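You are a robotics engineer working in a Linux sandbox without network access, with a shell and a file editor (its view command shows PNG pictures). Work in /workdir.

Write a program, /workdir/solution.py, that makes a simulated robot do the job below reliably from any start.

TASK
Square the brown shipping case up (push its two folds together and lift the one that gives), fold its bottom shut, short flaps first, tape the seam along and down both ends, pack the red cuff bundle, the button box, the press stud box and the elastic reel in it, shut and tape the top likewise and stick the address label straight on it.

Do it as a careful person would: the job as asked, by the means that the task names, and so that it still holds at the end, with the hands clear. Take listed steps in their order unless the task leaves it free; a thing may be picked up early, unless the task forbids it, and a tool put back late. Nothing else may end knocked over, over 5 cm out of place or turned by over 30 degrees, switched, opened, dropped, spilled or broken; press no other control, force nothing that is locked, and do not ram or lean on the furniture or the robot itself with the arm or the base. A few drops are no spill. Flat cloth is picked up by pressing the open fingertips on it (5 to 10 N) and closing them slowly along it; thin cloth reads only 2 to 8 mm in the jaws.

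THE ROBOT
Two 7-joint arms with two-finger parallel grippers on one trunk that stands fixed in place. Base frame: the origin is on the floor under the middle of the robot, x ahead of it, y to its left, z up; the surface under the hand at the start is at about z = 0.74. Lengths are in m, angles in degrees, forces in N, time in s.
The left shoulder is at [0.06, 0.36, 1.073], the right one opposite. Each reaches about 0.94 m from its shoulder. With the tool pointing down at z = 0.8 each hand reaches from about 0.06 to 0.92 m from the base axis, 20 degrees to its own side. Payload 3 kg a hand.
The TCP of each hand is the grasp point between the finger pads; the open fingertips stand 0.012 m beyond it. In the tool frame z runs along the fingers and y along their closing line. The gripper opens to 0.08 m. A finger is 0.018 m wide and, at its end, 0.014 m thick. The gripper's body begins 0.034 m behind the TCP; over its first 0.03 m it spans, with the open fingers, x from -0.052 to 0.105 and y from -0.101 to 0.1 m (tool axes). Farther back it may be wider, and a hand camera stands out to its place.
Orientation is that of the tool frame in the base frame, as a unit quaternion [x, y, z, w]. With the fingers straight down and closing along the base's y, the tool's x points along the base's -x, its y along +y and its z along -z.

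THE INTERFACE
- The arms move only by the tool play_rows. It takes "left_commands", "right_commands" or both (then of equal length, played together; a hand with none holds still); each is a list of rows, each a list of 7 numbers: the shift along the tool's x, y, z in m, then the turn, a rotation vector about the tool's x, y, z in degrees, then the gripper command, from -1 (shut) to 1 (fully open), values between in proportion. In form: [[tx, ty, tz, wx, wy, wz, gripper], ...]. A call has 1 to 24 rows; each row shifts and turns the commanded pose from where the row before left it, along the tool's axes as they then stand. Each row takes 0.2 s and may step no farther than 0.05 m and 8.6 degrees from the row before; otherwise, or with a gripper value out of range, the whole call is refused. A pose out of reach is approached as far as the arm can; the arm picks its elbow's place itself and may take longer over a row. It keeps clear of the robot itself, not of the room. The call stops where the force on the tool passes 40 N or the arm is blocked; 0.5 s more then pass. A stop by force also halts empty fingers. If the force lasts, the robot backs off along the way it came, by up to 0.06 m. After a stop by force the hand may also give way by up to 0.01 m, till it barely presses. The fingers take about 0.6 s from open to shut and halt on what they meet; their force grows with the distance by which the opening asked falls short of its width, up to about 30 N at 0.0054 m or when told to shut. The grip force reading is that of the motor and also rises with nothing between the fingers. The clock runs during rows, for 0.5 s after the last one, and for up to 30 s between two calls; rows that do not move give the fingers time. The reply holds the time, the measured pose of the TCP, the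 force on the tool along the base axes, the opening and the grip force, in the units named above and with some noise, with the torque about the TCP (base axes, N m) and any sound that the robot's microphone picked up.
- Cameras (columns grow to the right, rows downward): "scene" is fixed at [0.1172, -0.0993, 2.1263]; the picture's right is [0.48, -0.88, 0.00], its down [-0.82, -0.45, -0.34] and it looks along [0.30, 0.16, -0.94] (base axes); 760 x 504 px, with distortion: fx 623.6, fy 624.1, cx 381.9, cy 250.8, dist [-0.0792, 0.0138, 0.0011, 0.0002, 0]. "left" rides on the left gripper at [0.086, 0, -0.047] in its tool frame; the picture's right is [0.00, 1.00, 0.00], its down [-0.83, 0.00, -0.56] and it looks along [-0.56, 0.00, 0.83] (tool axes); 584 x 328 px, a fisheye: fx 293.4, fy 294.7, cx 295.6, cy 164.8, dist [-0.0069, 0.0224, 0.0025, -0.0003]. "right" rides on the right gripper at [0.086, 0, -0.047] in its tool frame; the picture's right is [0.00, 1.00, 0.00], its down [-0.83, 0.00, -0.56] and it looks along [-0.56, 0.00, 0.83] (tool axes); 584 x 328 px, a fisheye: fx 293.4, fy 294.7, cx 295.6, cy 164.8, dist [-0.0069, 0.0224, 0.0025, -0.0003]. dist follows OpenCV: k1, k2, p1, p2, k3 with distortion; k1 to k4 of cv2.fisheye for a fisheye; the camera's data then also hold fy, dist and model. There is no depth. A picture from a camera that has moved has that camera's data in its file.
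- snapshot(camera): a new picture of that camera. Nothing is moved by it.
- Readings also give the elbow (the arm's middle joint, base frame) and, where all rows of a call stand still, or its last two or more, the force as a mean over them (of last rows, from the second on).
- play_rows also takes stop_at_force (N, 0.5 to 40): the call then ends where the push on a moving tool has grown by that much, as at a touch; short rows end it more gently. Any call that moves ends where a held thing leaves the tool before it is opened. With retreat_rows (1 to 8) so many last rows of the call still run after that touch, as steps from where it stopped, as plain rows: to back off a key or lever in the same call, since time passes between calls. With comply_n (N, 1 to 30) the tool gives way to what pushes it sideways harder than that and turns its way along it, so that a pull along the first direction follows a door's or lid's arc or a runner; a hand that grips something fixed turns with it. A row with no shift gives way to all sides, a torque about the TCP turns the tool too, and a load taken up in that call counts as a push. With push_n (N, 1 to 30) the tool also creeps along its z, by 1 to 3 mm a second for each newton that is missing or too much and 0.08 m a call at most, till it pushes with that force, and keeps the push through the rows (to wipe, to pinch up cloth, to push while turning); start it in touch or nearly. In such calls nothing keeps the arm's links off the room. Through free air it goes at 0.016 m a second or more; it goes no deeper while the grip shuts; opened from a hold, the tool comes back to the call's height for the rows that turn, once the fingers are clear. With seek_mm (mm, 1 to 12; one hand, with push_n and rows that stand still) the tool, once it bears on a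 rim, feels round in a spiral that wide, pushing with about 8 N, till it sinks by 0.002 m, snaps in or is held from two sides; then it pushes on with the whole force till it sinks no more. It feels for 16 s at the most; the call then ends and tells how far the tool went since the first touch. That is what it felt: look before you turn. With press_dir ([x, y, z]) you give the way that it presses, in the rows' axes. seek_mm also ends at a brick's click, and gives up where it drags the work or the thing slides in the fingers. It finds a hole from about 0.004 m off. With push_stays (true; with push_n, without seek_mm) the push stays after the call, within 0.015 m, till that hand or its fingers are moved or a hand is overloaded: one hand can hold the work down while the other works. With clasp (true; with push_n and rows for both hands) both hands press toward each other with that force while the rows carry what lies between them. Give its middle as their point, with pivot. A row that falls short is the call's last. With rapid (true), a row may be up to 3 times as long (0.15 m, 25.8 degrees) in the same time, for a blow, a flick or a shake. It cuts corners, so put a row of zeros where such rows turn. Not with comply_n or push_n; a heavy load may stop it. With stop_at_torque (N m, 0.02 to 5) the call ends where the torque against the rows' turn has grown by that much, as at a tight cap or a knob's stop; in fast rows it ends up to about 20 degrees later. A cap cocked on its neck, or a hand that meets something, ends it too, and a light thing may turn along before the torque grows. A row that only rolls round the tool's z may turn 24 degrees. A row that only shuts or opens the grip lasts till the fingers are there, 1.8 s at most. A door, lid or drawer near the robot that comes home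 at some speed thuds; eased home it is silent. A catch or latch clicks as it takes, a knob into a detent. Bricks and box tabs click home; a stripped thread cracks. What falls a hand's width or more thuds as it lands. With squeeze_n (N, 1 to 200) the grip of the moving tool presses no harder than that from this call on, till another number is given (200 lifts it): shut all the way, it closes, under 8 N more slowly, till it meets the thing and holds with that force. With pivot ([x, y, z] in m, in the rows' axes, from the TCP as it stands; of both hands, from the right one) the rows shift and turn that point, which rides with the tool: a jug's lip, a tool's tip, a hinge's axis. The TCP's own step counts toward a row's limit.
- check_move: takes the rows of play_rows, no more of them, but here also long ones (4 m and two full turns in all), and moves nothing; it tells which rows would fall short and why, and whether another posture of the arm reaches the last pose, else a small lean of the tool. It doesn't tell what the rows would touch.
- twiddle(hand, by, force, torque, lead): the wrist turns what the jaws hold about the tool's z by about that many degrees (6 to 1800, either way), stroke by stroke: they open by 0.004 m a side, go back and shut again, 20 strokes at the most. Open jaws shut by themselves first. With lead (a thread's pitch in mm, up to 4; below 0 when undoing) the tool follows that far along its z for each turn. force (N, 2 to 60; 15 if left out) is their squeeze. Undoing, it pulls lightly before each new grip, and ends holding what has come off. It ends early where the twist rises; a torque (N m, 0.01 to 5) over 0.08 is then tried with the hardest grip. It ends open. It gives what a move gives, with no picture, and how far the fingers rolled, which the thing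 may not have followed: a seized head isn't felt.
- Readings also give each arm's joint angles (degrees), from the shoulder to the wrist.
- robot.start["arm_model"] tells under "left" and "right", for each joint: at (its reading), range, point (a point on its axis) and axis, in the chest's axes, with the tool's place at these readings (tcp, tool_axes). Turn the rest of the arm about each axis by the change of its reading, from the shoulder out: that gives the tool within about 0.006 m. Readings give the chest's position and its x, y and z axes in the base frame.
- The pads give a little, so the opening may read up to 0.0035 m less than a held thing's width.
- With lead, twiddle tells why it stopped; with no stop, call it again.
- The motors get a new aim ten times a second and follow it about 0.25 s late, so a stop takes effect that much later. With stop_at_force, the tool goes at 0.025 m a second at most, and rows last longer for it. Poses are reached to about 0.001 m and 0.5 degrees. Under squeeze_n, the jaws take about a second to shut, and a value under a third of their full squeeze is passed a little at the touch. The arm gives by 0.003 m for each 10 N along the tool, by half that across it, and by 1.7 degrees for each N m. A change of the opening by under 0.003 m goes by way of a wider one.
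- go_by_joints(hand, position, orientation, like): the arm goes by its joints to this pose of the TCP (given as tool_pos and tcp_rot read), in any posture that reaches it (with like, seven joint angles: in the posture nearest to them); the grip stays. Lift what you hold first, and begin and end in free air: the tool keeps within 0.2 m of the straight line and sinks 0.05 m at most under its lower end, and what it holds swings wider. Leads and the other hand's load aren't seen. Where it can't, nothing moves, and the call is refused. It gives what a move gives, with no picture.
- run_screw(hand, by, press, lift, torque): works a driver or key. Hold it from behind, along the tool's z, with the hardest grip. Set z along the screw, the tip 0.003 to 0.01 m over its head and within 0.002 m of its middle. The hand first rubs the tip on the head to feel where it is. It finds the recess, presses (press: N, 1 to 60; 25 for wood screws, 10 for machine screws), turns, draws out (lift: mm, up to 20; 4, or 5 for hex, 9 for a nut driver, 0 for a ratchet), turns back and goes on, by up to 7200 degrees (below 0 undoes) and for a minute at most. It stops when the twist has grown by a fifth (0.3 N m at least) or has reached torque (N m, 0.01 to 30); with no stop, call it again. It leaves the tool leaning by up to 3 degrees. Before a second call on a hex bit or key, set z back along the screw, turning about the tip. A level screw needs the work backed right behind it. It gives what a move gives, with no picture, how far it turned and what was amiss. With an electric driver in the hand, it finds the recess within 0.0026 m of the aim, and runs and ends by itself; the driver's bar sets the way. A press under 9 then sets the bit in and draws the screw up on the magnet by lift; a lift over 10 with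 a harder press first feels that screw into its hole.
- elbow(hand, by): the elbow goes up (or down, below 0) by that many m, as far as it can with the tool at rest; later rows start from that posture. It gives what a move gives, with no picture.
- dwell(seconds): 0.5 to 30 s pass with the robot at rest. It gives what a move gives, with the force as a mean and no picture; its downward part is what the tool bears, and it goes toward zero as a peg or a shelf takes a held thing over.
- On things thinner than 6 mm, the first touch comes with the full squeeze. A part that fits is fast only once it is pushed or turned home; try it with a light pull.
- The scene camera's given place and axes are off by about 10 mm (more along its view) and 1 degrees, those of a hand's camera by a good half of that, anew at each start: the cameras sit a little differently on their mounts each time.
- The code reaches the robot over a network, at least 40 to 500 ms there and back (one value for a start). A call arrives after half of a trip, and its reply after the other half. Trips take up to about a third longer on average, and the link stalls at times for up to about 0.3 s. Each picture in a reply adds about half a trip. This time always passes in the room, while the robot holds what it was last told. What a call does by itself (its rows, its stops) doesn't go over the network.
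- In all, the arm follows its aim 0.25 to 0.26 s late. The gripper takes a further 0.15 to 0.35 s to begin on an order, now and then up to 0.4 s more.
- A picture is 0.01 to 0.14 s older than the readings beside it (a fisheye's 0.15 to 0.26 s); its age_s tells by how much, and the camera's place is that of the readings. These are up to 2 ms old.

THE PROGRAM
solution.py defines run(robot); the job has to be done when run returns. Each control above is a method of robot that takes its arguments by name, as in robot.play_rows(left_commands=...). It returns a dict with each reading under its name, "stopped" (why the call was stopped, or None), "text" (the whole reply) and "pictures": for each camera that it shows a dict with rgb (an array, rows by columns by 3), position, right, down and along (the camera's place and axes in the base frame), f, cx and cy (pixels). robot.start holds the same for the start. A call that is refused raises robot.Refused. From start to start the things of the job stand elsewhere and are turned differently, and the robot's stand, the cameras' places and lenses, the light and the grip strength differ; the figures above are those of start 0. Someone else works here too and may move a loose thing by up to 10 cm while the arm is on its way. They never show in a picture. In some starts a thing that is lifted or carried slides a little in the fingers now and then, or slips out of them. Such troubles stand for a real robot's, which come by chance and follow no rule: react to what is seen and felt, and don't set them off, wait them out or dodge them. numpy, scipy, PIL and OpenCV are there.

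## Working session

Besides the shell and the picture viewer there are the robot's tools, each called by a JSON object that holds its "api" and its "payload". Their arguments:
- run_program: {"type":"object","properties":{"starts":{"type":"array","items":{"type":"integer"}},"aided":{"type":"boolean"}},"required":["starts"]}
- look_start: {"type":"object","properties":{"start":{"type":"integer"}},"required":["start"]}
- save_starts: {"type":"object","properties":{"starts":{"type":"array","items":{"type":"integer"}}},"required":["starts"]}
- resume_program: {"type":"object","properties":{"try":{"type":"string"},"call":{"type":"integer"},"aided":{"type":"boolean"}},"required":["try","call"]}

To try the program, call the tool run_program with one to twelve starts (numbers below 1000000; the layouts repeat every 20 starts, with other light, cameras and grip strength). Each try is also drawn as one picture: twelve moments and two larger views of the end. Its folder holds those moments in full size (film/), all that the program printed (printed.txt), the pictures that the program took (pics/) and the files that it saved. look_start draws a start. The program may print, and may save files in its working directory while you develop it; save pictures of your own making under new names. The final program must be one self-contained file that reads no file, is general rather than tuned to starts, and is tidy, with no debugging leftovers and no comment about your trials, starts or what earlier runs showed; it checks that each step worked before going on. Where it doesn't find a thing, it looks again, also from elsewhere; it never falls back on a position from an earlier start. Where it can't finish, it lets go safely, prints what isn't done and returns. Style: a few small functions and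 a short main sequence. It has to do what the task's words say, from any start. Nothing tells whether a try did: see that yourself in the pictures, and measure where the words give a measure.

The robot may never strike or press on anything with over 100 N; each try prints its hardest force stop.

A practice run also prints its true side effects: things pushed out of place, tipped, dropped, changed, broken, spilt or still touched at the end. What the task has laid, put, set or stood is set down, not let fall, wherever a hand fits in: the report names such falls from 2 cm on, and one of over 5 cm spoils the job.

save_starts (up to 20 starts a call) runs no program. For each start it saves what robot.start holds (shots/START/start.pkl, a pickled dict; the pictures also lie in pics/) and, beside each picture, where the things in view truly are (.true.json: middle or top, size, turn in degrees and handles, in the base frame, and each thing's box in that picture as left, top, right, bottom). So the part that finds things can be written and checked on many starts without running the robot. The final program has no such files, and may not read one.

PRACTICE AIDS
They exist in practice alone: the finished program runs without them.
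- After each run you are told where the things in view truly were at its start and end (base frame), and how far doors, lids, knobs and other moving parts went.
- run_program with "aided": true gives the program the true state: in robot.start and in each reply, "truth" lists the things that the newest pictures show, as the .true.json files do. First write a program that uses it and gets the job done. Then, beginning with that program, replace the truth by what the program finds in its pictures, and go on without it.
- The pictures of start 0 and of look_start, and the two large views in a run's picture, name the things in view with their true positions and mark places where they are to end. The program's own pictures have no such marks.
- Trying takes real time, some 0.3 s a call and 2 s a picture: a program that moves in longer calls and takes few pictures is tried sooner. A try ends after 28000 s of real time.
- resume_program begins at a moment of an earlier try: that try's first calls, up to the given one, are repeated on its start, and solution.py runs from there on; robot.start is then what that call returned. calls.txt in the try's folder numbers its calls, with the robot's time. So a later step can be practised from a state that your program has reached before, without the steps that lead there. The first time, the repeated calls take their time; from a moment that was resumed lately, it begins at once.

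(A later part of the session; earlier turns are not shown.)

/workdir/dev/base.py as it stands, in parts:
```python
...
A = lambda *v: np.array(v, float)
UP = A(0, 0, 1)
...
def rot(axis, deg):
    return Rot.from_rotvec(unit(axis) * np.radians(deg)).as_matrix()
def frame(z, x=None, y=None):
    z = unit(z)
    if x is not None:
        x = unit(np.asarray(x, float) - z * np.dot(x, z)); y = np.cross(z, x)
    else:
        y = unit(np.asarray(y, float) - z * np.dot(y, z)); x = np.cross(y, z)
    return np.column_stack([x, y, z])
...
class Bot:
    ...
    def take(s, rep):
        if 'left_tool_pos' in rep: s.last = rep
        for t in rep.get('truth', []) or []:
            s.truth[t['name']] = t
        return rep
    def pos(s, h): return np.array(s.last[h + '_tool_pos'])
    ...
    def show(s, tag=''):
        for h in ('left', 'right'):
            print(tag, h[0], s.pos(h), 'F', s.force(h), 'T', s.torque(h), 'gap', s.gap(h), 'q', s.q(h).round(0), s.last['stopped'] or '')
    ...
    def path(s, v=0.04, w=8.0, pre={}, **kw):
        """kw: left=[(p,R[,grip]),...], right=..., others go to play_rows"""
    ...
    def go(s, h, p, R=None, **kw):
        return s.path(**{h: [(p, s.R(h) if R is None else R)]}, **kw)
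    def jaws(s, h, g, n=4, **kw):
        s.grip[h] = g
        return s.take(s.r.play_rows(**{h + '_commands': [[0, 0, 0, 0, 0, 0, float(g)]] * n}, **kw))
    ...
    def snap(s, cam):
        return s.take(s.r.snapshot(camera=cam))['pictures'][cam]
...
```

```bash
cd /workdir; ls runs/002_start5 runs/002_start5/pics; grep -v "^{'name" runs/002_start5/printed.txt | cut -c1-400; head -20 runs/002_start5/calls.txt | cut -c1-200
```

```text
runs/002_start5:
calls.txt
film
film.png
pics
printed.txt
solution.py

runs/002_start5/pics:
000_left.json
000_left.png
000_right.json
000_right.png
000_scene.json
000_scene.png
004_left.json
004_left.png
007_left.json
007_left.png
009_left.json
009_left.png
011_left.json
011_left.png
014_left.json
014_left.png
019_right.json
019_right.png
023_right.json
023_right.png
028_right.json
028_right.png
034_right.json
034_right.png
039_right.json
039_right.png
044_right.json
044_right.png
046_right.json
046_right.png
dict_keys(['stopped', 'text', 't', 'left_tool_pos', 'left_tcp_rot', 'left_force', 'left_ft_torque', 'left_finger_gap', 'left_grip_force', 'left_joint angles', 'left_elbow', 'right_tool_pos', 'right_tcp_rot', 'right_force', 'right_ft_torque', 'right_finger_gap', 'right_grip_force', 'right_joint angles', 'right_elbow', 'chest position', 'chest axes', 'truth', 'pictures', 'arm_model'])
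['Refused', 'start']
0.761817455291748 dict_keys(['stopped', 'text', 't', 'left_tool_pos', 'left_tcp_rot', 'left_force', 'left_ft_torque', 'left_finger_gap', 'left_grip_force', 'left_joint angles', 'left_elbow', 'right_tool_pos', 'right_tcp_rot', 'right_force', 'right_ft_torque', 'right_finger_gap', 'right_grip_force', 'right_joint angles', 'right_elbow', "right joints allow a turn about the tool's z of", 'chest posit
left_tool_pos: [0.5998, 0.2864, 0.9805]
left_tcp_rot: [0.0, 1.0, 0.0, 0.0]
left_force: [-0.5, 1.0, -0.7]
left_ft_torque: [-0.02, -0.02, 0.01]
left_finger_gap: 0.08
left_grip_force: 0.0
left_joint angles: [5.9, 5.8, 1.9, 125.6, -0.2, 48.7, 7.9]
left_elbow: [0.1752, 0.3463, 1.38]
right_tool_pos: [0.6213, -0.1536, 1.0511]
right_tcp_rot: [0.0, 1.0, 0.0, 0.001]
right_force: [1.2, -0.8, -1.3]
right_ft_torque: [0.02, -0.01, -0.03]
right_finger_gap: 0.0799
right_grip_force: 0.1
right_joint angles: [15.0, 9.5, 5.5, 109.4, -1.1, 61.0, 21.0]
right_elbow: [0.1855, -0.3155, 1.3724]
right joints allow a turn about the tool's z of: [100.0, -230.0]
chest position: [0.0003, -0.0001, 1.0731]
chest axes: [[1.0, 0.0, -0.0002], [0.0, 1.0, 0.0], [0.0002, 0.0, 1.0]]
[0.6304 0.1438 1.014 ] [ 0.3613  0.0508 -0.9311]
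 l [0.6286 0.1397 1.0186] F [-0.2  0.6  1.3] T [-0.01  0.03  0.01] gap 0.08 q [ 17.   7.   6. 124. -21.  32.  46.] 
 r [ 0.4504 -0.3481  1.1027] F [-0.6  0.4  0.6] T [ 0.01  0.01 -0.01] gap 0.0799 q [  6. -29.  -4. 143.  -2.  66.   4.] 
[0.7031 0.255  1.0262] [ 0.3613  0.0508 -0.9311]
 l [0.7065 0.2615 1.0243] F [-0.5 -0.6 -0.1] T [ 0.06 -0.03  0.02] gap 0.08 q [  7.  12.   2. 116. -13.  32.  27.] 
 r [ 0.4508 -0.3479  1.1025] F [-0.1 -0.9 -0.7] T [-0.01  0.    0.02] gap 0.0799 q [  6. -29.  -4. 143.  -2.  66.   4.] 
[0.731  0.057  1.0262] [ 0.3613  0.0508 -0.9311]
 l [0.7289 0.0564 1.0277] F [-0.2  0.6  0.2] T [-0.04  0.05  0.  ] gap 0.08 q [ 22.  27.   4.  93. -20.  44.  47.] 
 r [ 0.4509 -0.3474  1.1027] F [-0.6 -0.9  0.5] T [0.   0.   0.02] gap 0.0799 q [  6. -29.  -4. 143.  -2.  66.   4.] 
[0.6587 0.2488 0.9482] [ 0.3613  0.0508 -0.9311]
 l [0.6612 0.2459 0.9448] F [-0.5  0.1  0.9] T [-0.01  0.01  0.02] gap 0.08 q [ 10.  14.   0. 128. -20.  19.  36.] 
 r [ 0.4509 -0.3476  1.1025] F [ 0.5  0.2 -0.2] T [ 0.02  0.02 -0.03] gap 0.0799 q [  6. -29.  -4. 143.  -2.  66.   4.] 
[0.6816 0.05   0.9395] [ 0.3613  0.0508 -0.9311]
 l [0.6784 0.0497 0.9354] F [-0.2  0.4  0.2] T [-0.05 -0.01  0.  ] gap 0.08 q [ 27.  27.   1. 107. -26.  31.  56.] 
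 r [ 0.4508 -0.3474  1.1027] F [ 0.4  0.  -0.3] T [ 0.01  0.01 -0.01] gap 0.0799 q [  6. -29.  -4. 143.  -2.  66.   4.] 
 l [0.4513 0.3536 1.101 ] F [ 0.5  0.2 -1.2] T [-0.01 -0.04  0.02] gap 0.08 q [  9. -29.  -7. 143.  -4.  66.   4.] 
 r [ 0.5797 -0.4044  0.9323] F [-0.4  0.5  0.9] T [-0.03  0.01  0.04] gap 0.0799 q [  3.  26.  -8. 102.   0.  86.  -5.] 
 l [0.4517 0.3535 1.101 ] F [-0.3  0.5 -0.4] T [ 0.01 -0.01 -0.03] gap 0.08 q [  9. -29.  -7. 143.  -4.  66.   4.] 
 r [ 0.68   -0.4012  0.8411] F [-0.2 -1.1 -0.4] T [ 0.01 -0.03  0.01] gap 0.0799 q [ 1. 52. -6. 72.  3. 90. -5.] 
 l [0.4513 0.3538 1.101 ] F [-0.6  0.4  0.4] T [-0.02 -0.06  0.  ] gap 0.08 q [  9. -29.  -7. 143.  -4.  66.   4.] 
 r [ 0.6341 -0.3841  0.853 ] F [-0.2  0.5  1.2] T [-0.02 -0.02  0.01] gap 0.0799 q [ 23.  26. -23. 122.  -2.  34.  93.] 
 l [0.4513 0.3538 1.1011] F [ 0.3 -0.5  0.1] T [-0.02  0.02  0.  ] gap 0.08 q [  9. -29.  -7. 143.  -4.  66.   4.] 
 r [ 0.6365 -0.4225  0.8506] F [-0.9 -0.3  0.4] T [-0.02  0.   -0.05] gap 0.0799 q [  -9.   25.    1.  119.   17.   38. -112.] 
 l [0.4512 0.3539 1.1011] F [-0.7  0.  -0.4] T [ 0.   -0.01  0.01] gap 0.08 q [  9. -29.  -7. 143.  -4.  66.   4.] 
 r [ 0.596  -0.4029  0.8829] F [-1.1  0.1  0.8] T [-0.04 -0.02  0.03] gap 0.0799 q [  2.  14.  -7. 135.   5.  25.  -8.] 
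 l [0.4518 0.3537 1.101 ] F [1.  0.1 0.6] T [0.02 0.   0.  ] gap 0.08 q [  9. -29.  -7. 143.  -4.  66.   4.] 
 r [ 0.75   -0.2387  0.9201] F [-0.3  0.4  0. ] T [ 0.02  0.03 -0.03] gap 0.0799 q [ 10.  69.  -3.  29.   7. 110.   8.] 
 l [0.4518 0.3536 1.1008] F [-0.9  0.2 -0.8] T [ 0.   -0.03  0.  ] gap 0.08 q [  9. -29.  -7. 143.  -4.  66.   4.] 
 r [ 0.6683 -0.1977  0.9119] F [ 0.7 -0.1 -0.8] T [ 0.   -0.01 -0.01] gap 0.0799 q [ 35.  21. -20. 127.  -6.   8.  23.] 
1 1.0 s play_rows
2 3.0 s play_rows
3 4.4 s play_rows
4 4.5 s snapshot
5 5.9 s play_rows
6 6.0 s snapshot
7 7.8 s play_rows
8 7.9 s snapshot
9 9.7 s play_rows
10 9.8 s snapshot
11 11.4 s play_rows
12 11.4 s snapshot
13 14.5 s play_rows
14 16.6 s play_rows
15 17.4 s play_rows
16 17.5 s snapshot
17 18.8 s play_rows
18 20.2 s play_rows
19 21.5 s play_rows
20 21.6 s snapshot
```

```bash
cd /workdir; cat > mont.py <<'E'
import sys
from PIL import Image
def mont(files,out,cols=2,scale=1.0,crop=None):
    ims=[Image.open(f).convert('RGB') for f in files]
    if crop: ims=[i.crop(crop) for i in ims]
    ims=[i.resize((int(i.width*scale),int(i.height*scale)),Image.LANCZOS) for i in ims]
    w=max(i.width for i in ims);h=max(i.height for i in ims)
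    W=Image.new('RGB',(w*cols,h*((len(ims)+cols-1)//cols)))
    for k,i in enumerate(ims): W.paste(i,((k%cols)*w,(k//cols)*h))
    W.save(out)
if __name__=='__main__':
    mont(sys.argv[4:],sys.argv[1],int(sys.argv[2]),float(sys.argv[3]))
E
P=runs/002_start5/pics; python3 mont.py v/a.png 2 1.4 $P/007_left.png $P/009_left.png $P/011_left.png $P/014_left.png;  python3 mont.py v/b.png 2 1.4 $P/019_right.png $P/023_right.png $P/028_right.png $P/034_right.png $P/039_right.png $P/046_right.png
```

```text
(no output)
```

View /workdir/v/a.png

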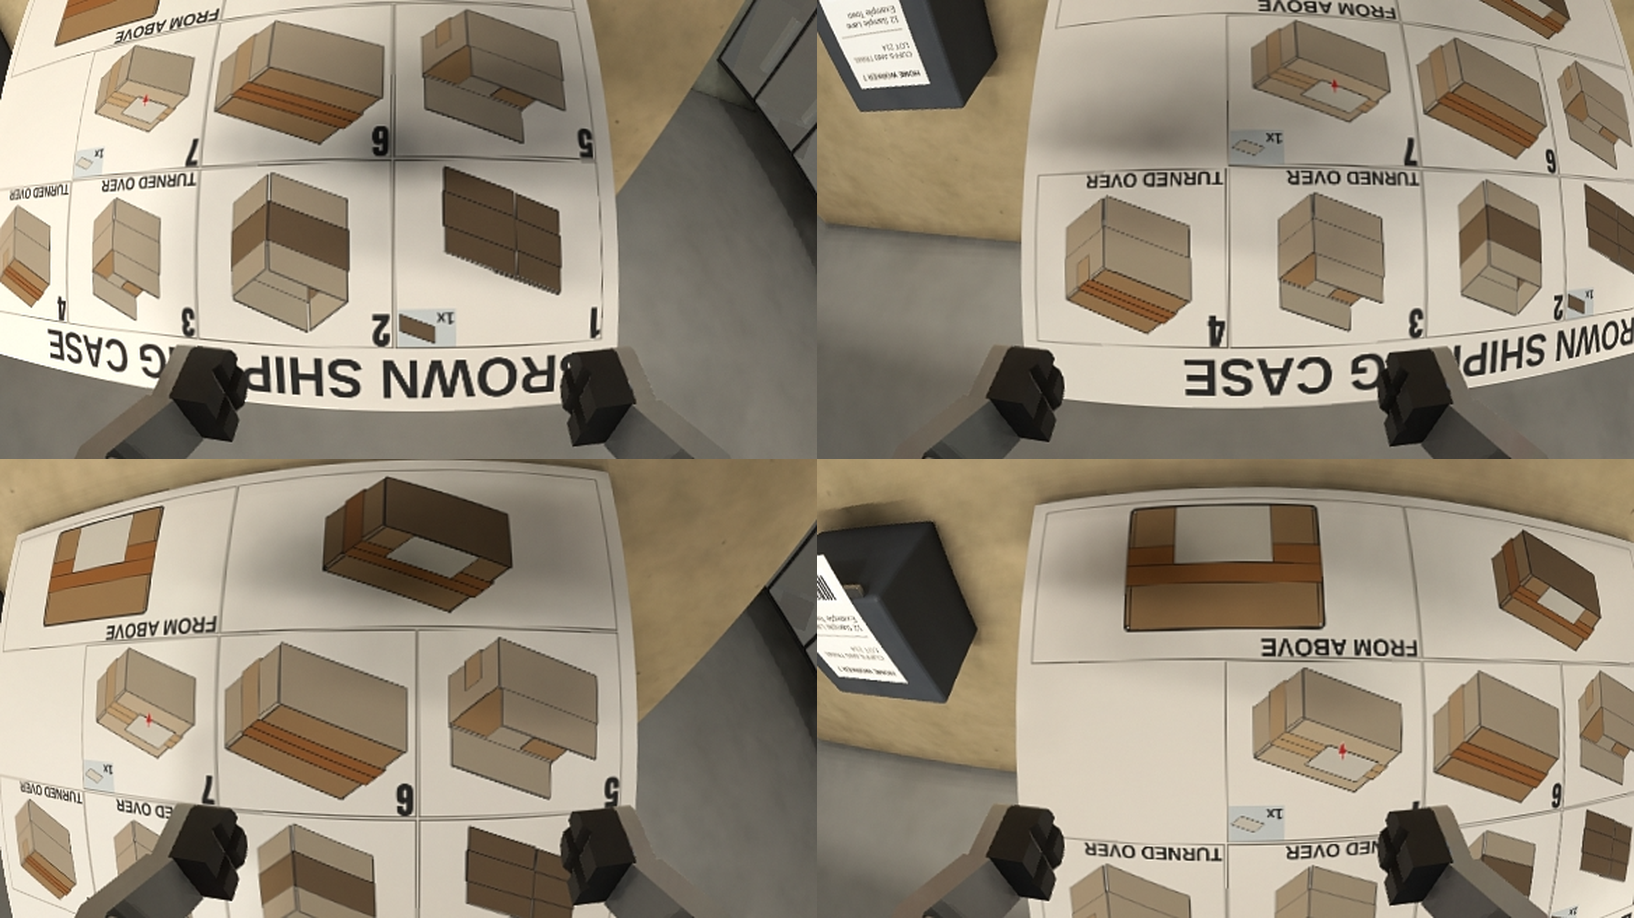

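View /workdir/v/b.png

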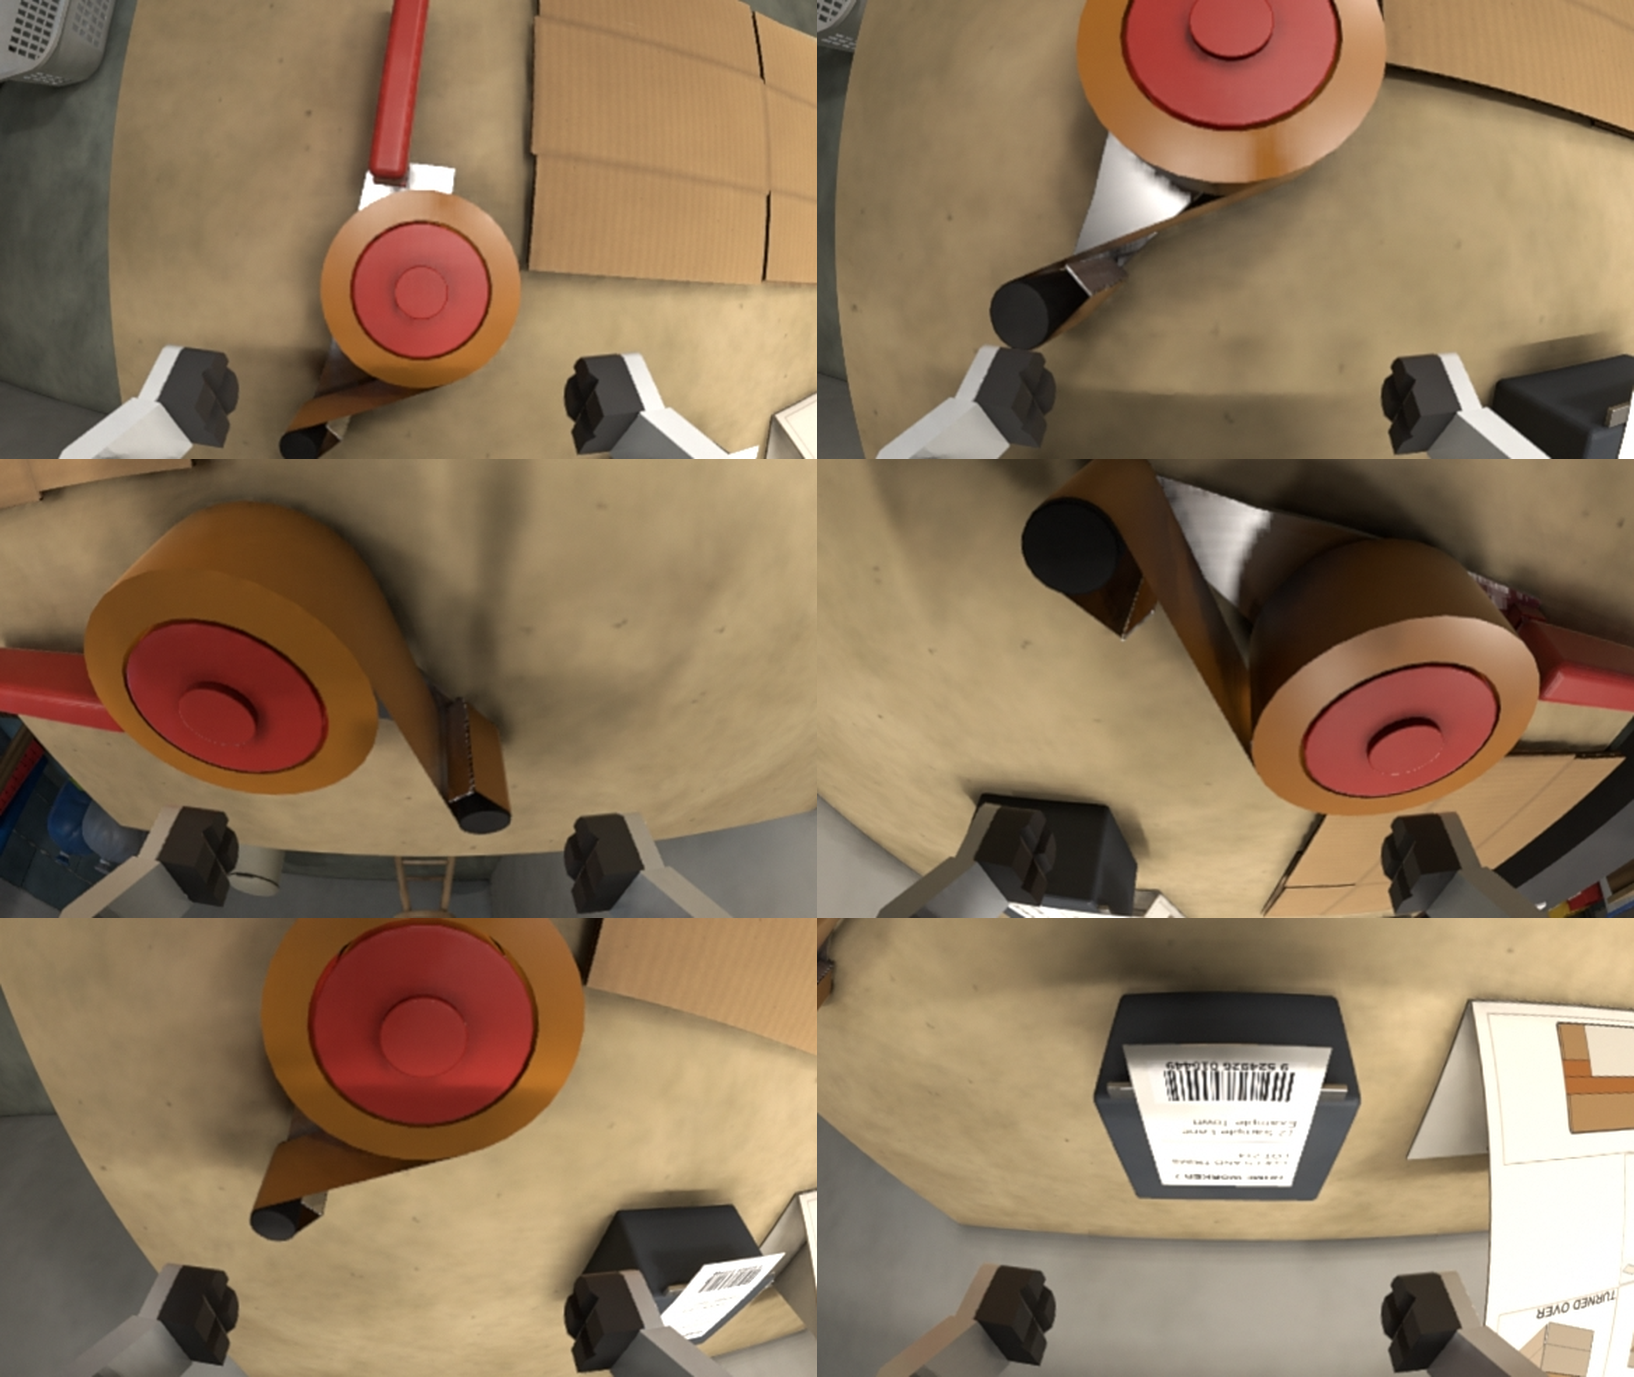

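```bash
cd /workdir; cat > dev/cam.py <<'E'
def project(pic, P):
    P = np.asarray(P, float)
    M = np.array([pic['right'], pic['down'], pic['along']])
    c = (P - np.asarray(pic['position'])) @ M.T
    k = pic['dist']
    if pic['model'] == 'fisheye':
        r = np.hypot(c[..., 0], c[..., 1]) + 1e-12
        t = np.arctan2(r, c[..., 2]); t2 = t * t
        s = t * (1 + t2 * (k[0] + t2 * (k[1] + t2 * (k[2] + t2 * k[3])))) / r
        x, y = c[..., 0] * s, c[..., 1] * s
    else:
        z = np.maximum(c[..., 2], 1e-6)
        a, b = c[..., 0] / z, c[..., 1] / z
        r2 = np.minimum(a * a + b * b, 1.5); s = 1 + r2 * (k[0] + r2 * (k[1] + r2 * k[4]))
        x = a * s + 2 * k[2] * a * b + k[3] * (r2 + 2 * a * a)
        y = b * s + k[2] * (r2 + 2 * b * b) + 2 * k[3] * a * b
    return np.stack([pic['f'] * x + pic['cx'], pic['fy'] * y + pic['cy']], -1)
def rays(pic, uv):
    uv = np.asarray(uv, float).reshape(-1, 1, 2)
    K = np.array([[pic['f'], 0, pic['cx']], [0, pic['fy'], pic['cy']], [0, 0, 1]])
    d = np.asarray(pic['dist'], float)
    n = (cv2.fisheye.undistortPoints(uv, K, d) if pic['model'] == 'fisheye' else cv2.undistortPoints(uv, K, d))[:, 0]
    v = np.column_stack([n, np.ones(len(n))]) @ np.array([pic['right'], pic['down'], pic['along']])
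    return v / np.linalg.norm(v, axis=1, keepdims=True)
def onplane(pic, uv, z):
    v = rays(pic, uv); o = np.asarray(pic['position'])
    return o + v * ((z - o[2]) / v[:, 2])[:, None]
def ortho(pic, o, ex, ey, w, h, res):
    """columns run along ex, rows along ey, centred on o"""
    u = (np.arange(round(w / res)) + 0.5) * res - w / 2; v = (np.arange(round(h / res)) + 0.5) * res - h / 2
    P = np.asarray(o) + u[None, :, None] * np.asarray(ex) + v[:, None, None] * np.asarray(ey)
    uv = project(pic, P).astype(np.float32)
    return cv2.remap(pic['rgb'], uv[..., 0], uv[..., 1], cv2.INTER_CUBIC)
E
cat > an.py <<'E'
exec(open('/workdir/dev/base.py').read()); exec(open('/workdir/dev/cam.py').read())
from PIL import Image
def load(f):
    p=json.load(open(f+'.json')); p['rgb']=np.array(Image.open(f+'.png').convert('RGB')); return p
def grid(im,w,h,res,step=0.01):
    im=im.copy(); o=im.copy()
    for k in range(-50,50):
        x=int(round((k*step+w/2)/res)); y=int(round((k*step+h/2)/res)); c=(0,255,255) if k%5==0 else (90,160,160)
        cv2.line(o,(x,0),(x,im.shape[0]),c,1); cv2.line(o,(0,y),(im.shape[1],y),c,1)
    return cv2.addWeighted(im,0.7,o,0.3,0)
def save(im,f): Image.fromarray(im).save(f)
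E
python3 -c "
from an import *
P='runs/002_start5/pics/'
ex=rot(UP,-6)@A(1,0,0); ey=-np.cross(UP,ex); c=A(0.535,-0.403,0.798)
ims=[grid(ortho(load(P+n),c,ex,ey,0.36,0.16,0.0004),0.36,0.16,0.0004) for n in ['019_right','023_right']]
c2=c+ex*0.13-ey*0.03
r=[grid(ortho(load(P+n),c2,ex,ey,0.06,0.06,0.0002),0.06,0.06,0.0002) for n in ['023_right','034_right','028_right']]
save(np.vstack(ims+[np.hstack(r)]),'v/a.png')
"
```

```text
(no output)
```

View /workdir/v/a.png

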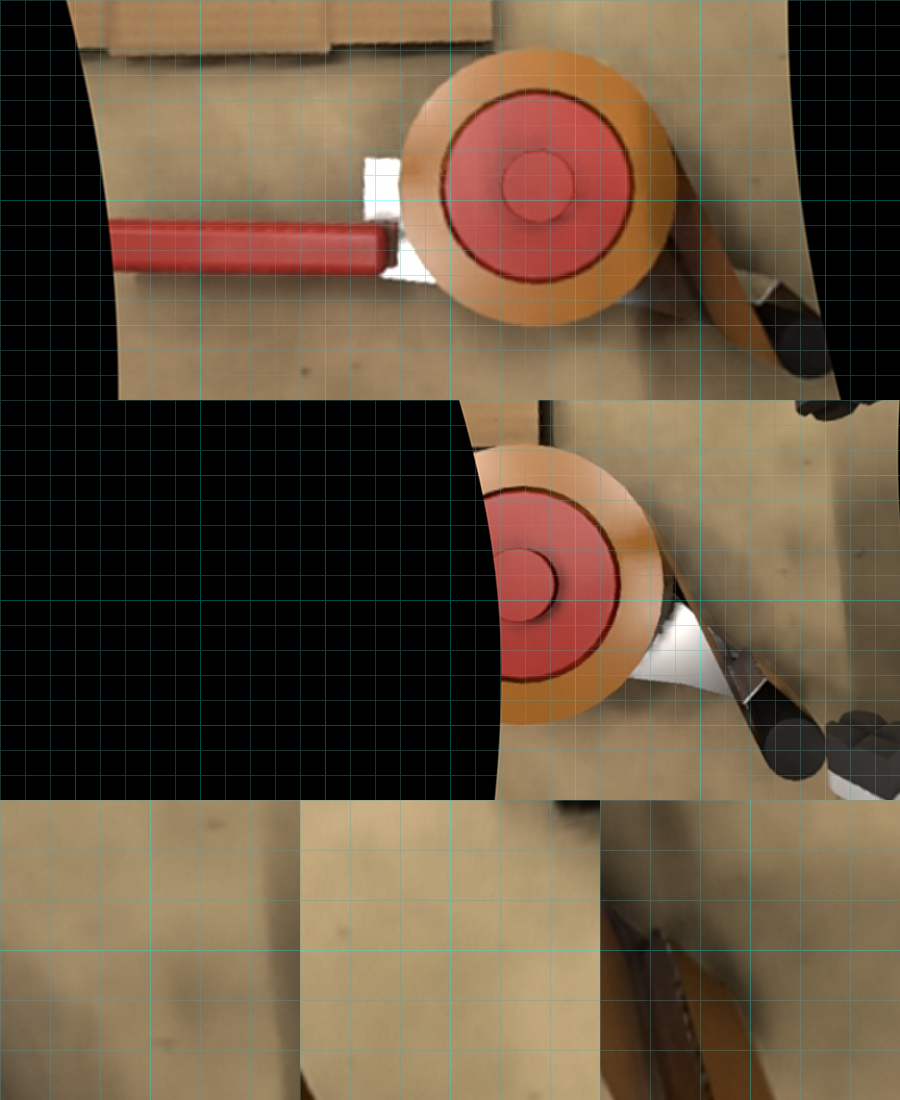

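```bash
cd /workdir; ls runs/002_start5/film; python3 -c "
from PIL import Image;import glob
for f in sorted(glob.glob('runs/002_start5/film/*'))[:2]+['runs/002_start5/film.png']: print(f,Image.open(f).size)"; grep -o "'chest posit.*" runs/002_start5/printed.txt | cut -c1-300
```

```text
00_0s.png
01_6s.png
02_11s.png
03_11s.png
04_17s.png
05_23s.png
06_29s.png
07_34s.png
08_39s.png
09_39s.png
10_45s.png
11_47s.png
runs/002_start5/film/00_0s.png (640, 400)
runs/002_start5/film/01_6s.png (640, 400)
runs/002_start5/film.png (1280, 1000)
'chest position', 'chest axes', 'truth', 'pictures', 'arm_model'])
'chest position', 'chest axes', 'truth', 'pictures']) [] t: 1.0
```

View /workdir/runs/002_start5/film.png

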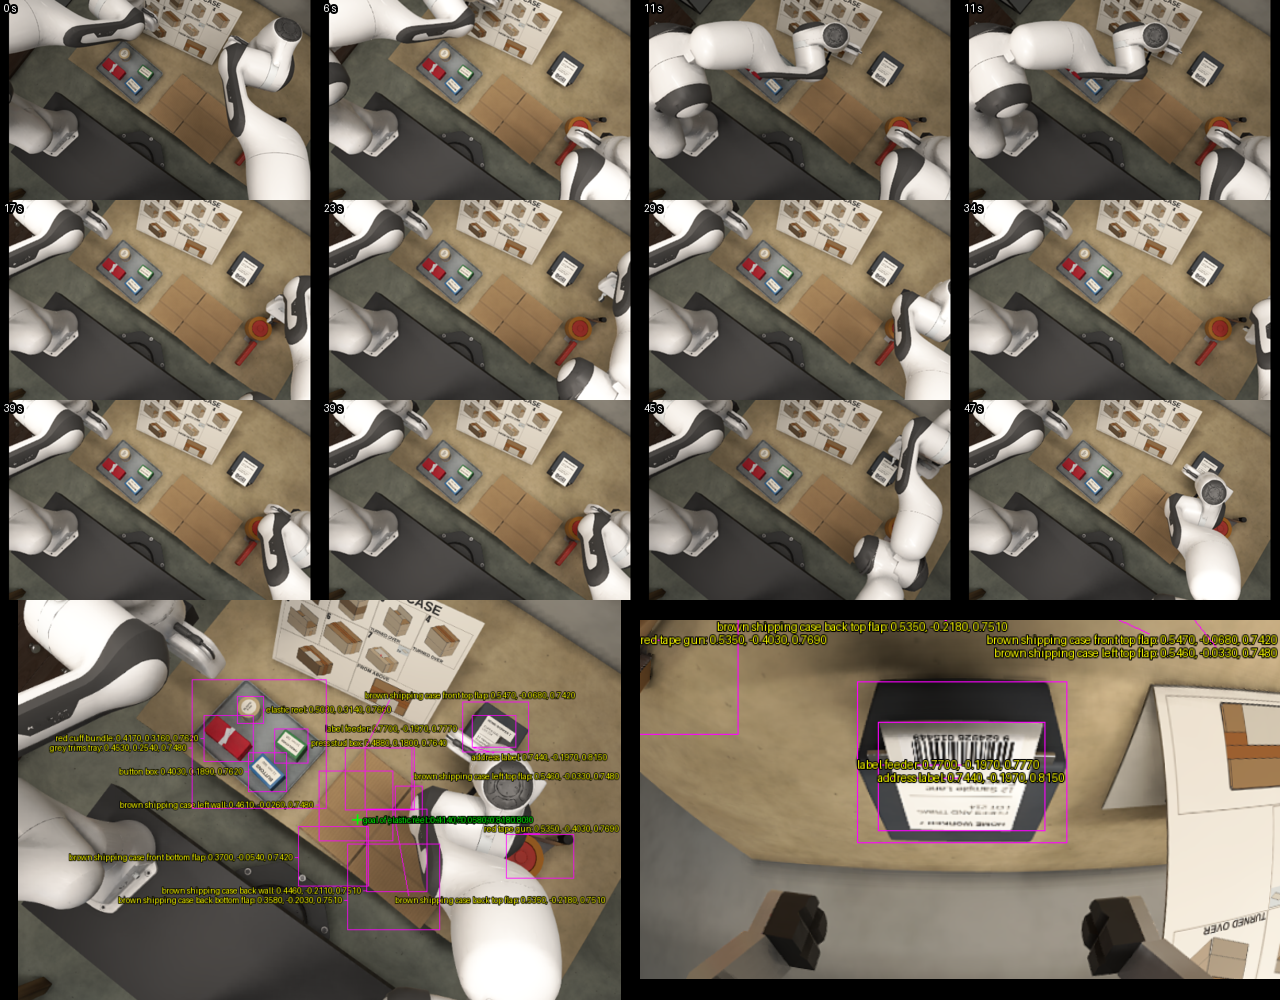

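```bash
cd /workdir; cat >> dev/base.py <<'E'
import builtins
_log = []
def print(*a, **k):
    with open('log.txt', 'a') as f: builtins.print(*a, file=f, **k)
def tr(b, cam='scene', tag=''):
    b.truth = {}
    b.snap(cam)
    s = ''
    for n, t in b.truth.items():
        if n == 'brown shipping case': s += f" case {t['centre']} yaw {t['yaw']} tilt {t['tilt']};"
        elif 'now' in t: s += ' ' + ''.join(w[0] if w not in ('back','bottom') else w[:2] for w in n.split()[3:]) + f"={t['now']:.0f}"
    print(tag, s)
E
cat > dev/e2.py <<'E'
def run(robot):
    b = Bot(robot)
    C = b.truth['brown shipping case']; c = np.array(C['centre']); c[2] = 0.74
    u = rot(UP, C['yaw']) @ A(1, 0, 0); v = np.cross(UP, u)
    L = c - 0.11 * u; H = c + 0.11 * u; F = c + 0.26 * u
    RL = frame(-UP + 0.2 * u, x=-u); RR = frame(-UP - 0.2 * u, x=u)
    b.grip = {'left': -1, 'right': -1}
    pl = L - 0.02 * u + UP * 0.1; pr = F + 0.025 * u + UP * 0.1
    b.path(left=[(pl, RL)], right=[(pr, RR)]); print('want', pl, pr); b.show()
    b.jaws('left', -1, 2); b.show()
    b.jaws('right', -1, 2); b.show()
    b.path(left=[(pl, RL)], right=[(pr, RR)]); b.show()
    b.jaws('right', -1, 2); b.show()
    b.go('left', pl - UP * 0.07); b.go('left', pl - UP * 0.11, stop_at_force=3, v=0.003); b.show('touch'); print(b.last['text'])
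    b.go('right', pr - UP * 0.07); b.go('right', pr - UP * 0.11, stop_at_force=3, v=0.003); b.show('touch')
    b.path(left=[(b.pos('left') + UP * 0.002, RL)], right=[(b.pos('right') + UP * 0.002, RR)])
    b.go('left', b.pos('left') + u * 0.012); b.show('in')
    tr(b)
    b.go('right', b.pos('right') - u * 0.04, stop_at_force=4, v=0.003); b.show('touch'); tr(b)
    p0 = b.pos('right')
    for a in [4, 10, 20, 30, 45, 60]:
        r = np.radians(a)
        p = p0 + 0.149 * (u * (np.cos(r) - 1) + UP * np.sin(r)) - u * 0.002
        b.go('right', p, RR, v=0.01); b.show(a); tr(b)
    b.go('right', b.pos('right') + u * 0.08, v=0.01); b.show('rel'); tr(b)
    b.take(robot.dwell(seconds=10)); tr(b)
E
cat dev/base.py dev/e2.py > solution.py
```

```text
(no output)
```

{"api": "run_program", "payload": {"starts": [15], "aided": true}}

```text
start 15: the program ran to its end; ended at 42 s after 30 calls; force stops 0; side effects: none; picture: runs/003_start15/film.png
truly, at the start (base frame, m): brown shipping case middle [0.522, 0.045, 0.742], turned -101.0 degrees; red cuff bundle middle [0.52, 0.424, 0.762], turned 75.0 degrees; brown shipping case inside top [0.478, 0.053, 0.818], turned -101.0 degrees; button box middle [0.642, 0.388, 0.762], turned 159.0 degrees; press stud box middle [0.666, 0.469, 0.764], turned 167.0 degrees; elastic reel middle [0.537, 0.509, 0.766], turned 73.0 degrees; address label middle [0.853, -0.194, 0.815], turned -78.0 degrees; brown shipping case back bottom flap middle [0.407, -0.086, 0.751], turned to 0.0 degrees (shut 90.0, open 0.0); brown shipping case right bottom flap middle [0.404, -0.121, 0.744], turned to -0.0 degrees (shut 90.0, open 0.0); brown shipping case back wall middle [0.494, -0.102, 0.751], turned to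 178.0 degrees (shut 90.0, open 0.0); brown shipping case right wall middle [0.487, -0.137, 0.744], turned to 2.0 degrees (shut 90.0, open 0.0); brown shipping case front bottom flap middle [0.435, 0.062, 0.742], turned to 0.0 degrees (shut 90.0, open 0.0); brown shipping case left bottom flap middle [0.445, 0.095, 0.748], turned to 0.0 degrees (shut 90.0, open 0.0); brown shipping case left wall middle [0.529, 0.08, 0.748], turned to 2.0 degrees (shut 90.0, open 0.0); brown shipping case back top flap middle [0.581, -0.119, 0.751], turned to 0.0 degrees (shut 90.0, open 0.0); grey trims tray middle [0.587, 0.448, 0.748], turned 73.0 degrees
truly, at the end (base frame, m): brown shipping case middle [0.522, 0.044, 0.742], turned -101.0 degrees; red cuff bundle middle [0.52, 0.424, 0.762], turned 75.0 degrees; brown shipping case inside top [0.478, 0.052, 0.818], turned -101.0 degrees; button box middle [0.642, 0.388, 0.762], turned 159.0 degrees; press stud box middle [0.666, 0.469, 0.764], turned 167.0 degrees; elastic reel middle [0.537, 0.509, 0.766], turned 73.0 degrees; address label middle [0.853, -0.194, 0.815], turned -78.0 degrees; brown shipping case left wall middle [0.529, 0.078, 0.748], turned to 2.0 degrees (shut 90.0, open 0.0); brown shipping case left top flap middle [0.612, 0.062, 0.748], turned to 0.0 degrees (shut 90.0, open 0.0); brown shipping case left bottom flap middle [0.445, 0.095, 0.748], turned to 0.0 degrees (shut 90.0, open 0.0); brown shipping case front top flap middle [0.609, 0.027, 0.742], turned to 0.0 degrees (shut 90.0, open 0.0); brown shipping case front bottom flap middle [0.435, 0.061, 0.742], turned to 0.0 degrees (shut 90.0, open 0.0); brown shipping case right wall middle [0.486, -0.138, 0.744], turned to 2.0 degrees (shut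 90.0, open 0.0); brown shipping case back wall middle [0.493, -0.103, 0.751], turned to 178.0 degrees (shut 90.0, open 0.0); brown shipping case right top flap middle [0.57, -0.154, 0.744], turned to -0.0 degrees (shut 90.0, open 0.0); brown shipping case right bottom flap middle [0.403, -0.122, 0.744], turned to -0.0 degrees (shut 90.0, open 0.0)
truly, parts that move: brown shipping case back bottom flap turns from 90 (shut) to 0 (open) degrees: 0 at the start, 0 to 0 on the way, 0 at the end; brown shipping case right bottom flap turns from 90 (shut) to 0 (open) degrees: -0 at the start, -0 to -0 on the way, -0 at the end; brown shipping case back wall turns from 90 (shut) to 0 (open) degrees: 178 at the start, 178 to 178 on the way, 178 at the end; brown shipping case right wall turns from 90 (shut) to 0 (open) degrees: 2 at the start, 2 to 2 on the way, 2 at the end; brown shipping case front bottom flap turns from 90 (shut) to 0 (open) degrees: 0 at the start, 0 to 0 on the way, 0 at the end; brown shipping case left bottom flap turns from 90 (shut) to 0 (open) degrees: 0 at the start, 0 to 0 on the way, 0 at the end; brown shipping case left wall turns from 90 (shut) to 0 (open) degrees: 2 at the start, 2 to 2 on the way, 2 at the end; brown shipping case back top flap turns from 90 (shut) to 0 (open) degrees: 0 at the start, 0 to 0 on the way, 0 at the end
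```

```bash
cd /workdir; cut -c1-220 runs/003_start15/log.txt; ls runs/003_start15/pics | grep png
```

```text
want [0.5468 0.1726 0.84  ] [ 0.4676 -0.2348  0.84  ]
 l [0.5466 0.1721 0.8405] F [-0.7 -0.2  0.7] T [ 0.02  0.01 -0.01] gap 0.0 q [  15.   19.    5.  133.   21.   28. -100.] 
 r [ 0.4661 -0.2355  0.84  ] F [-0.3 -0.1  0.6] T [-0.02 -0.09 -0.03] gap 0.0001 q [ 32.   8. -13. 152.  39.  18. -97.] 
 l [0.5467 0.1725 0.8404] F [-0.2 -0.3  0. ] T [ 0.01  0.01 -0.02] gap 0.0 q [  15.   19.    5.  133.   21.   28. -100.] 
 r [ 0.4663 -0.2357  0.8398] F [-0.4 -0.2 -0.5] T [0.   0.01 0.01] gap 0.0001 q [ 33.   8. -13. 152.  39.  18. -96.] 
 l [0.5467 0.1725 0.8403] F [-0.3  0.2 -1.3] T [-0.02  0.01  0.01] gap 0.0 q [  15.   19.    5.  133.   21.   28. -100.] 
 r [ 0.4664 -0.2358  0.8398] F [ 0.3 -0.4  0. ] T [-0.04  0.02 -0.01] gap 0.0001 q [ 33.   8. -13. 152.  39.  18. -96.] 
 l [0.5469 0.1725 0.8392] F [ 0.2 -0.1  0.8] T [-0.02 -0.01  0.  ] gap 0.0 q [  15.   19.    5.  133.   21.   28. -100.] 
 r [ 0.4681 -0.2342  0.8396] F [1.3 0.1 0.9] T [ 0.    0.   -0.01] gap 0.0001 q [ 33.   8. -13. 152.  39.  18. -96.] 
 l [0.5469 0.1725 0.8393] F [ 0.9 -0.1  0.7] T [-0.02  0.03 -0.02] gap 0.0 q [  15.   19.    5.  133.   21.   28. -100.] 
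 r [ 0.468  -0.2343  0.8396] F [ 0.5 -0.6  0.1] T [0.02 0.02 0.01] gap 0.0001 q [ 33.   8. -13. 152.  39.  18. -96.] 
touch l [0.5483 0.1744 0.7539] F [-0.2 -0.3 -0.7] T [ 0.03  0.   -0.02] gap 0.0 q [  12.   32.    8.  130.   23.   18. -104.] stopped in row 8 (left hand): the force on the tool changed by as much as was asked; the comma
touch r [ 0.4685 -0.2347  0.8399] F [-0.2  0.4  0.5] T [0.01 0.   0.03] gap 0.0001 q [ 33.   8. -13. 152.  39.  18. -96.] stopped in row 8 (left hand): the force on the tool changed by as much as was asked; the commanded
t: 10.7
left_tool_pos: [0.5483, 0.1744, 0.7539]
left_tcp_rot: [0.767, 0.634, -0.077, 0.063]
left_force: [-0.2, -0.3, -0.7]
left_ft_torque: [0.03, 0.0, -0.02]
left_finger_gap: 0.0
left_grip_force: 18.3
left_joint angles: [12.4, 31.8, 7.9, 130.1, 23.3, 18.2, -104.0]
left_elbow: [0.2866, 0.2978, 1.2969]
right_tool_pos: [0.4685, -0.2347, 0.8399]
right_tcp_rot: [-0.632, 0.769, 0.062, 0.077]
right_force: [-0.2, 0.4, 0.5]
right_ft_torque: [0.01, 0.0, 0.03]
right_finger_gap: 0.0001
right_grip_force: 18.0
right_joint angles: [32.6, 7.7, -13.2, 151.9, 39.0, 18.4, -96.2]
right_elbow: [0.1719, -0.3113, 1.377]
left joints allow a turn about the tool's z of: [160.0, -250.0]
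chest position: [-0.0, -0.0002, 1.0729]
chest axes: [[1.0, 0.0, 0.0], [0.0, 1.0, 0.0], [0.0, 0.0, 1.0]]
stopped in row 8 (left hand): the force on the tool changed by as much as was asked; the commanded pose now lies on the row's line, as far along as the tool got
touch l [0.548  0.1737 0.754 ] F [-0.1  1.  -0.3] T [ 0.   -0.02  0.02] gap 0.0 q [  12.   32.    8.  130.   23.   18. -104.] stopped in row 8 (right hand): the force on the tool changed by as much as was asked; the comm
touch r [ 0.4686 -0.2352  0.7538] F [-0.4 -0.3  1.1] T [0.01 0.01 0.02] gap 0.0001 q [  23.   25.    0.  144.   64.   10. -119.] stopped in row 8 (right hand): the force on the tool changed by as much as was asked; the c
in l [0.5456 0.1612 0.7564] F [0.  0.7 0.2] T [0.   0.02 0.  ] gap 0.0 q [  14.   32.    8.  130.   23.   18. -102.] 
in r [ 0.4678 -0.2349  0.7552] F [0.4 0.3 0. ] T [-0.02  0.01 -0.02] gap 0.0001 q [  23.   24.   -0.  145.   64.   10. -119.] 
  case [0.522, 0.043, 0.742] yaw -101.0 tilt 0; lw=2 ltf=0 lbof=0 baw=178 ftf=0 fbof=0 babof=0 batf=0
touch l [0.5461 0.1624 0.7566] F [ 0.3  0.4 -0.3] T [ 0.02  0.02 -0.01] gap 0.0 q [  14.   32.    8.  130.   23.   18. -102.] stopped in row 7 (right hand): the force on the tool changed by as much as was asked; the comm
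touch r [ 0.4709 -0.2229  0.7547] F [-0.1  0.  -0.4] T [-0.03  0.01  0.03] gap 0.0001 q [  24.   25.    0.  144.   63.   10. -116.] stopped in row 7 (right hand): the force on the tool changed by as much as was asked; th
  case [0.522, 0.044, 0.742] yaw -101.0 tilt 0; lw=2 ltf=0 baw=178 lbof=0 rbof=-0 batf=0 ftf=0 babof=0 fbof=0
4 l [0.5461 0.1625 0.7567] F [0.2 1.7 0.6] T [ 0.01 -0.02  0.02] gap 0.0 q [  14.   32.    8.  130.   23.   18. -102.] 
4 r [ 0.4708 -0.2206  0.7656] F [-0.3 -0.3 -0.9] T [-0.01 -0.02  0.01] gap 0.0001 q [  26.   23.   -2.  145.   60.   11. -113.] 
  case [0.522, 0.044, 0.742] yaw -101.0 tilt 0; lw=2 rw=2 ltf=0 baw=178 lbof=0 rbof=-0 batf=0 babof=0 ftf=0
10 l [0.546  0.1626 0.7567] F [-0.1  0.   0.7] T [ 0.   -0.03 -0.01] gap 0.0 q [  14.   32.    8.  130.   23.   18. -102.] 
10 r [ 0.4724 -0.2177  0.7807] F [-0.7  0.5  0. ] T [-0.05 -0.01 -0.01] gap 0.0001 q [  28.   20.   -4.  146.   55.   13. -109.] 
  case [0.522, 0.044, 0.742] yaw -101.0 tilt 0; lw=2 rw=2 baw=178 ltf=0 rtf=-0 lbof=0 rbof=-0 batf=0 ftf=0
20 l [0.5462 0.1625 0.7565] F [-0.2 -0.4 -0.5] T [-0.02  0.    0.02] gap 0.0 q [  14.   32.    8.  130.   23.   18. -102.] 
20 r [ 0.4732 -0.2124  0.8059] F [ 0.   0.  -1.3] T [ 0.01  0.   -0.03] gap 0.0001 q [  32.   16.   -8.  148.   47.   16. -101.] 
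  case [0.522, 0.044, 0.742] yaw -101.0 tilt 0; lw=2 rw=2 ltf=0 lbof=0 baw=178 rtf=-0 rbof=-0 ftf=0 fbof=0
30 l [0.5462 0.1625 0.7566] F [ 0.1 -0.5  0.7] T [ 0.03  0.01 -0.01] gap 0.0 q [  14.   32.    8.  130.   23.   18. -102.] 
30 r [ 0.4747 -0.2012  0.8286] F [ 0.3 -0.1  0.2] T [0.   0.03 0.02] gap 0.0001 q [ 34.  12. -10. 149.  41.  17. -94.] 
  case [0.522, 0.044, 0.742] yaw -101.0 tilt 0; lw=2 rw=2 ltf=0 lbof=0 baw=178 rtf=-0 rbof=-0 ftf=0 fbof=0
45 l [0.5462 0.1625 0.7566] F [-0.1  0.2  0.1] T [ 0.    0.01 -0.02] gap 0.0 q [  14.   32.    8.  130.   23.   18. -102.] 
45 r [ 0.4795 -0.1777  0.8598] F [ 0.   0.6 -0.4] T [ 0.02 -0.01 -0.01] gap 0.0001 q [ 38.   8. -13. 148.  32.  21. -83.] 
  case [0.522, 0.044, 0.742] yaw -101.0 tilt 0; lw=2 ltf=0 lbof=0 rw=2 baw=178 rtf=-0 rbof=-0 ftf=0 fbof=0
60 l [0.5461 0.1625 0.7567] F [ 0.  -0.3  0. ] T [ 0.   -0.06  0.01] gap 0.0 q [  14.   32.    8.  130.   23.   18. -102.] 
60 r [ 0.4862 -0.1473  0.8852] F [ 0.1 -0.4 -0.5] T [-0.02 -0.02 -0.01] gap 0.0001 q [ 40.   6. -13. 145.  26.  24. -75.] 
  case [0.522, 0.044, 0.742] yaw -101.0 tilt 0; lw=2 ltf=0 lbof=0 rw=2 baw=178 ftf=0 fbof=0 rtf=-0 rbof=-0
rel l [0.5461 0.1626 0.7566] F [ 0.6  0.3 -0.2] T [-0.01  0.05 -0.03] gap 0.0 q [  14.   32.    8.  130.   23.   18. -102.] 
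rel r [ 0.4699 -0.2256  0.8842] F [1.  0.2 0.1] T [ 0.    0.01 -0.02] gap 0.0001 q [ 34.  -0. -16. 153.  25.  24. -84.] 
  case [0.522, 0.044, 0.742] yaw -101.0 tilt 0; lw=2 ltf=0 lbof=0 ftf=0 fbof=0 rw=2 baw=178 rtf=-0 rbof=-0
  case [0.522, 0.044, 0.742] yaw -101.0 tilt 0; lw=2 ltf=0 lbof=0 ftf=0 fbof=0 rw=2 baw=178 rtf=-0 rbof=-0
000_left.png
000_right.png
000_scene.png
015_scene.png
017_scene.png
019_scene.png
021_scene.png
023_scene.png
025_scene.png
027_scene.png
029_scene.png
031_scene.png
034_scene.png
```

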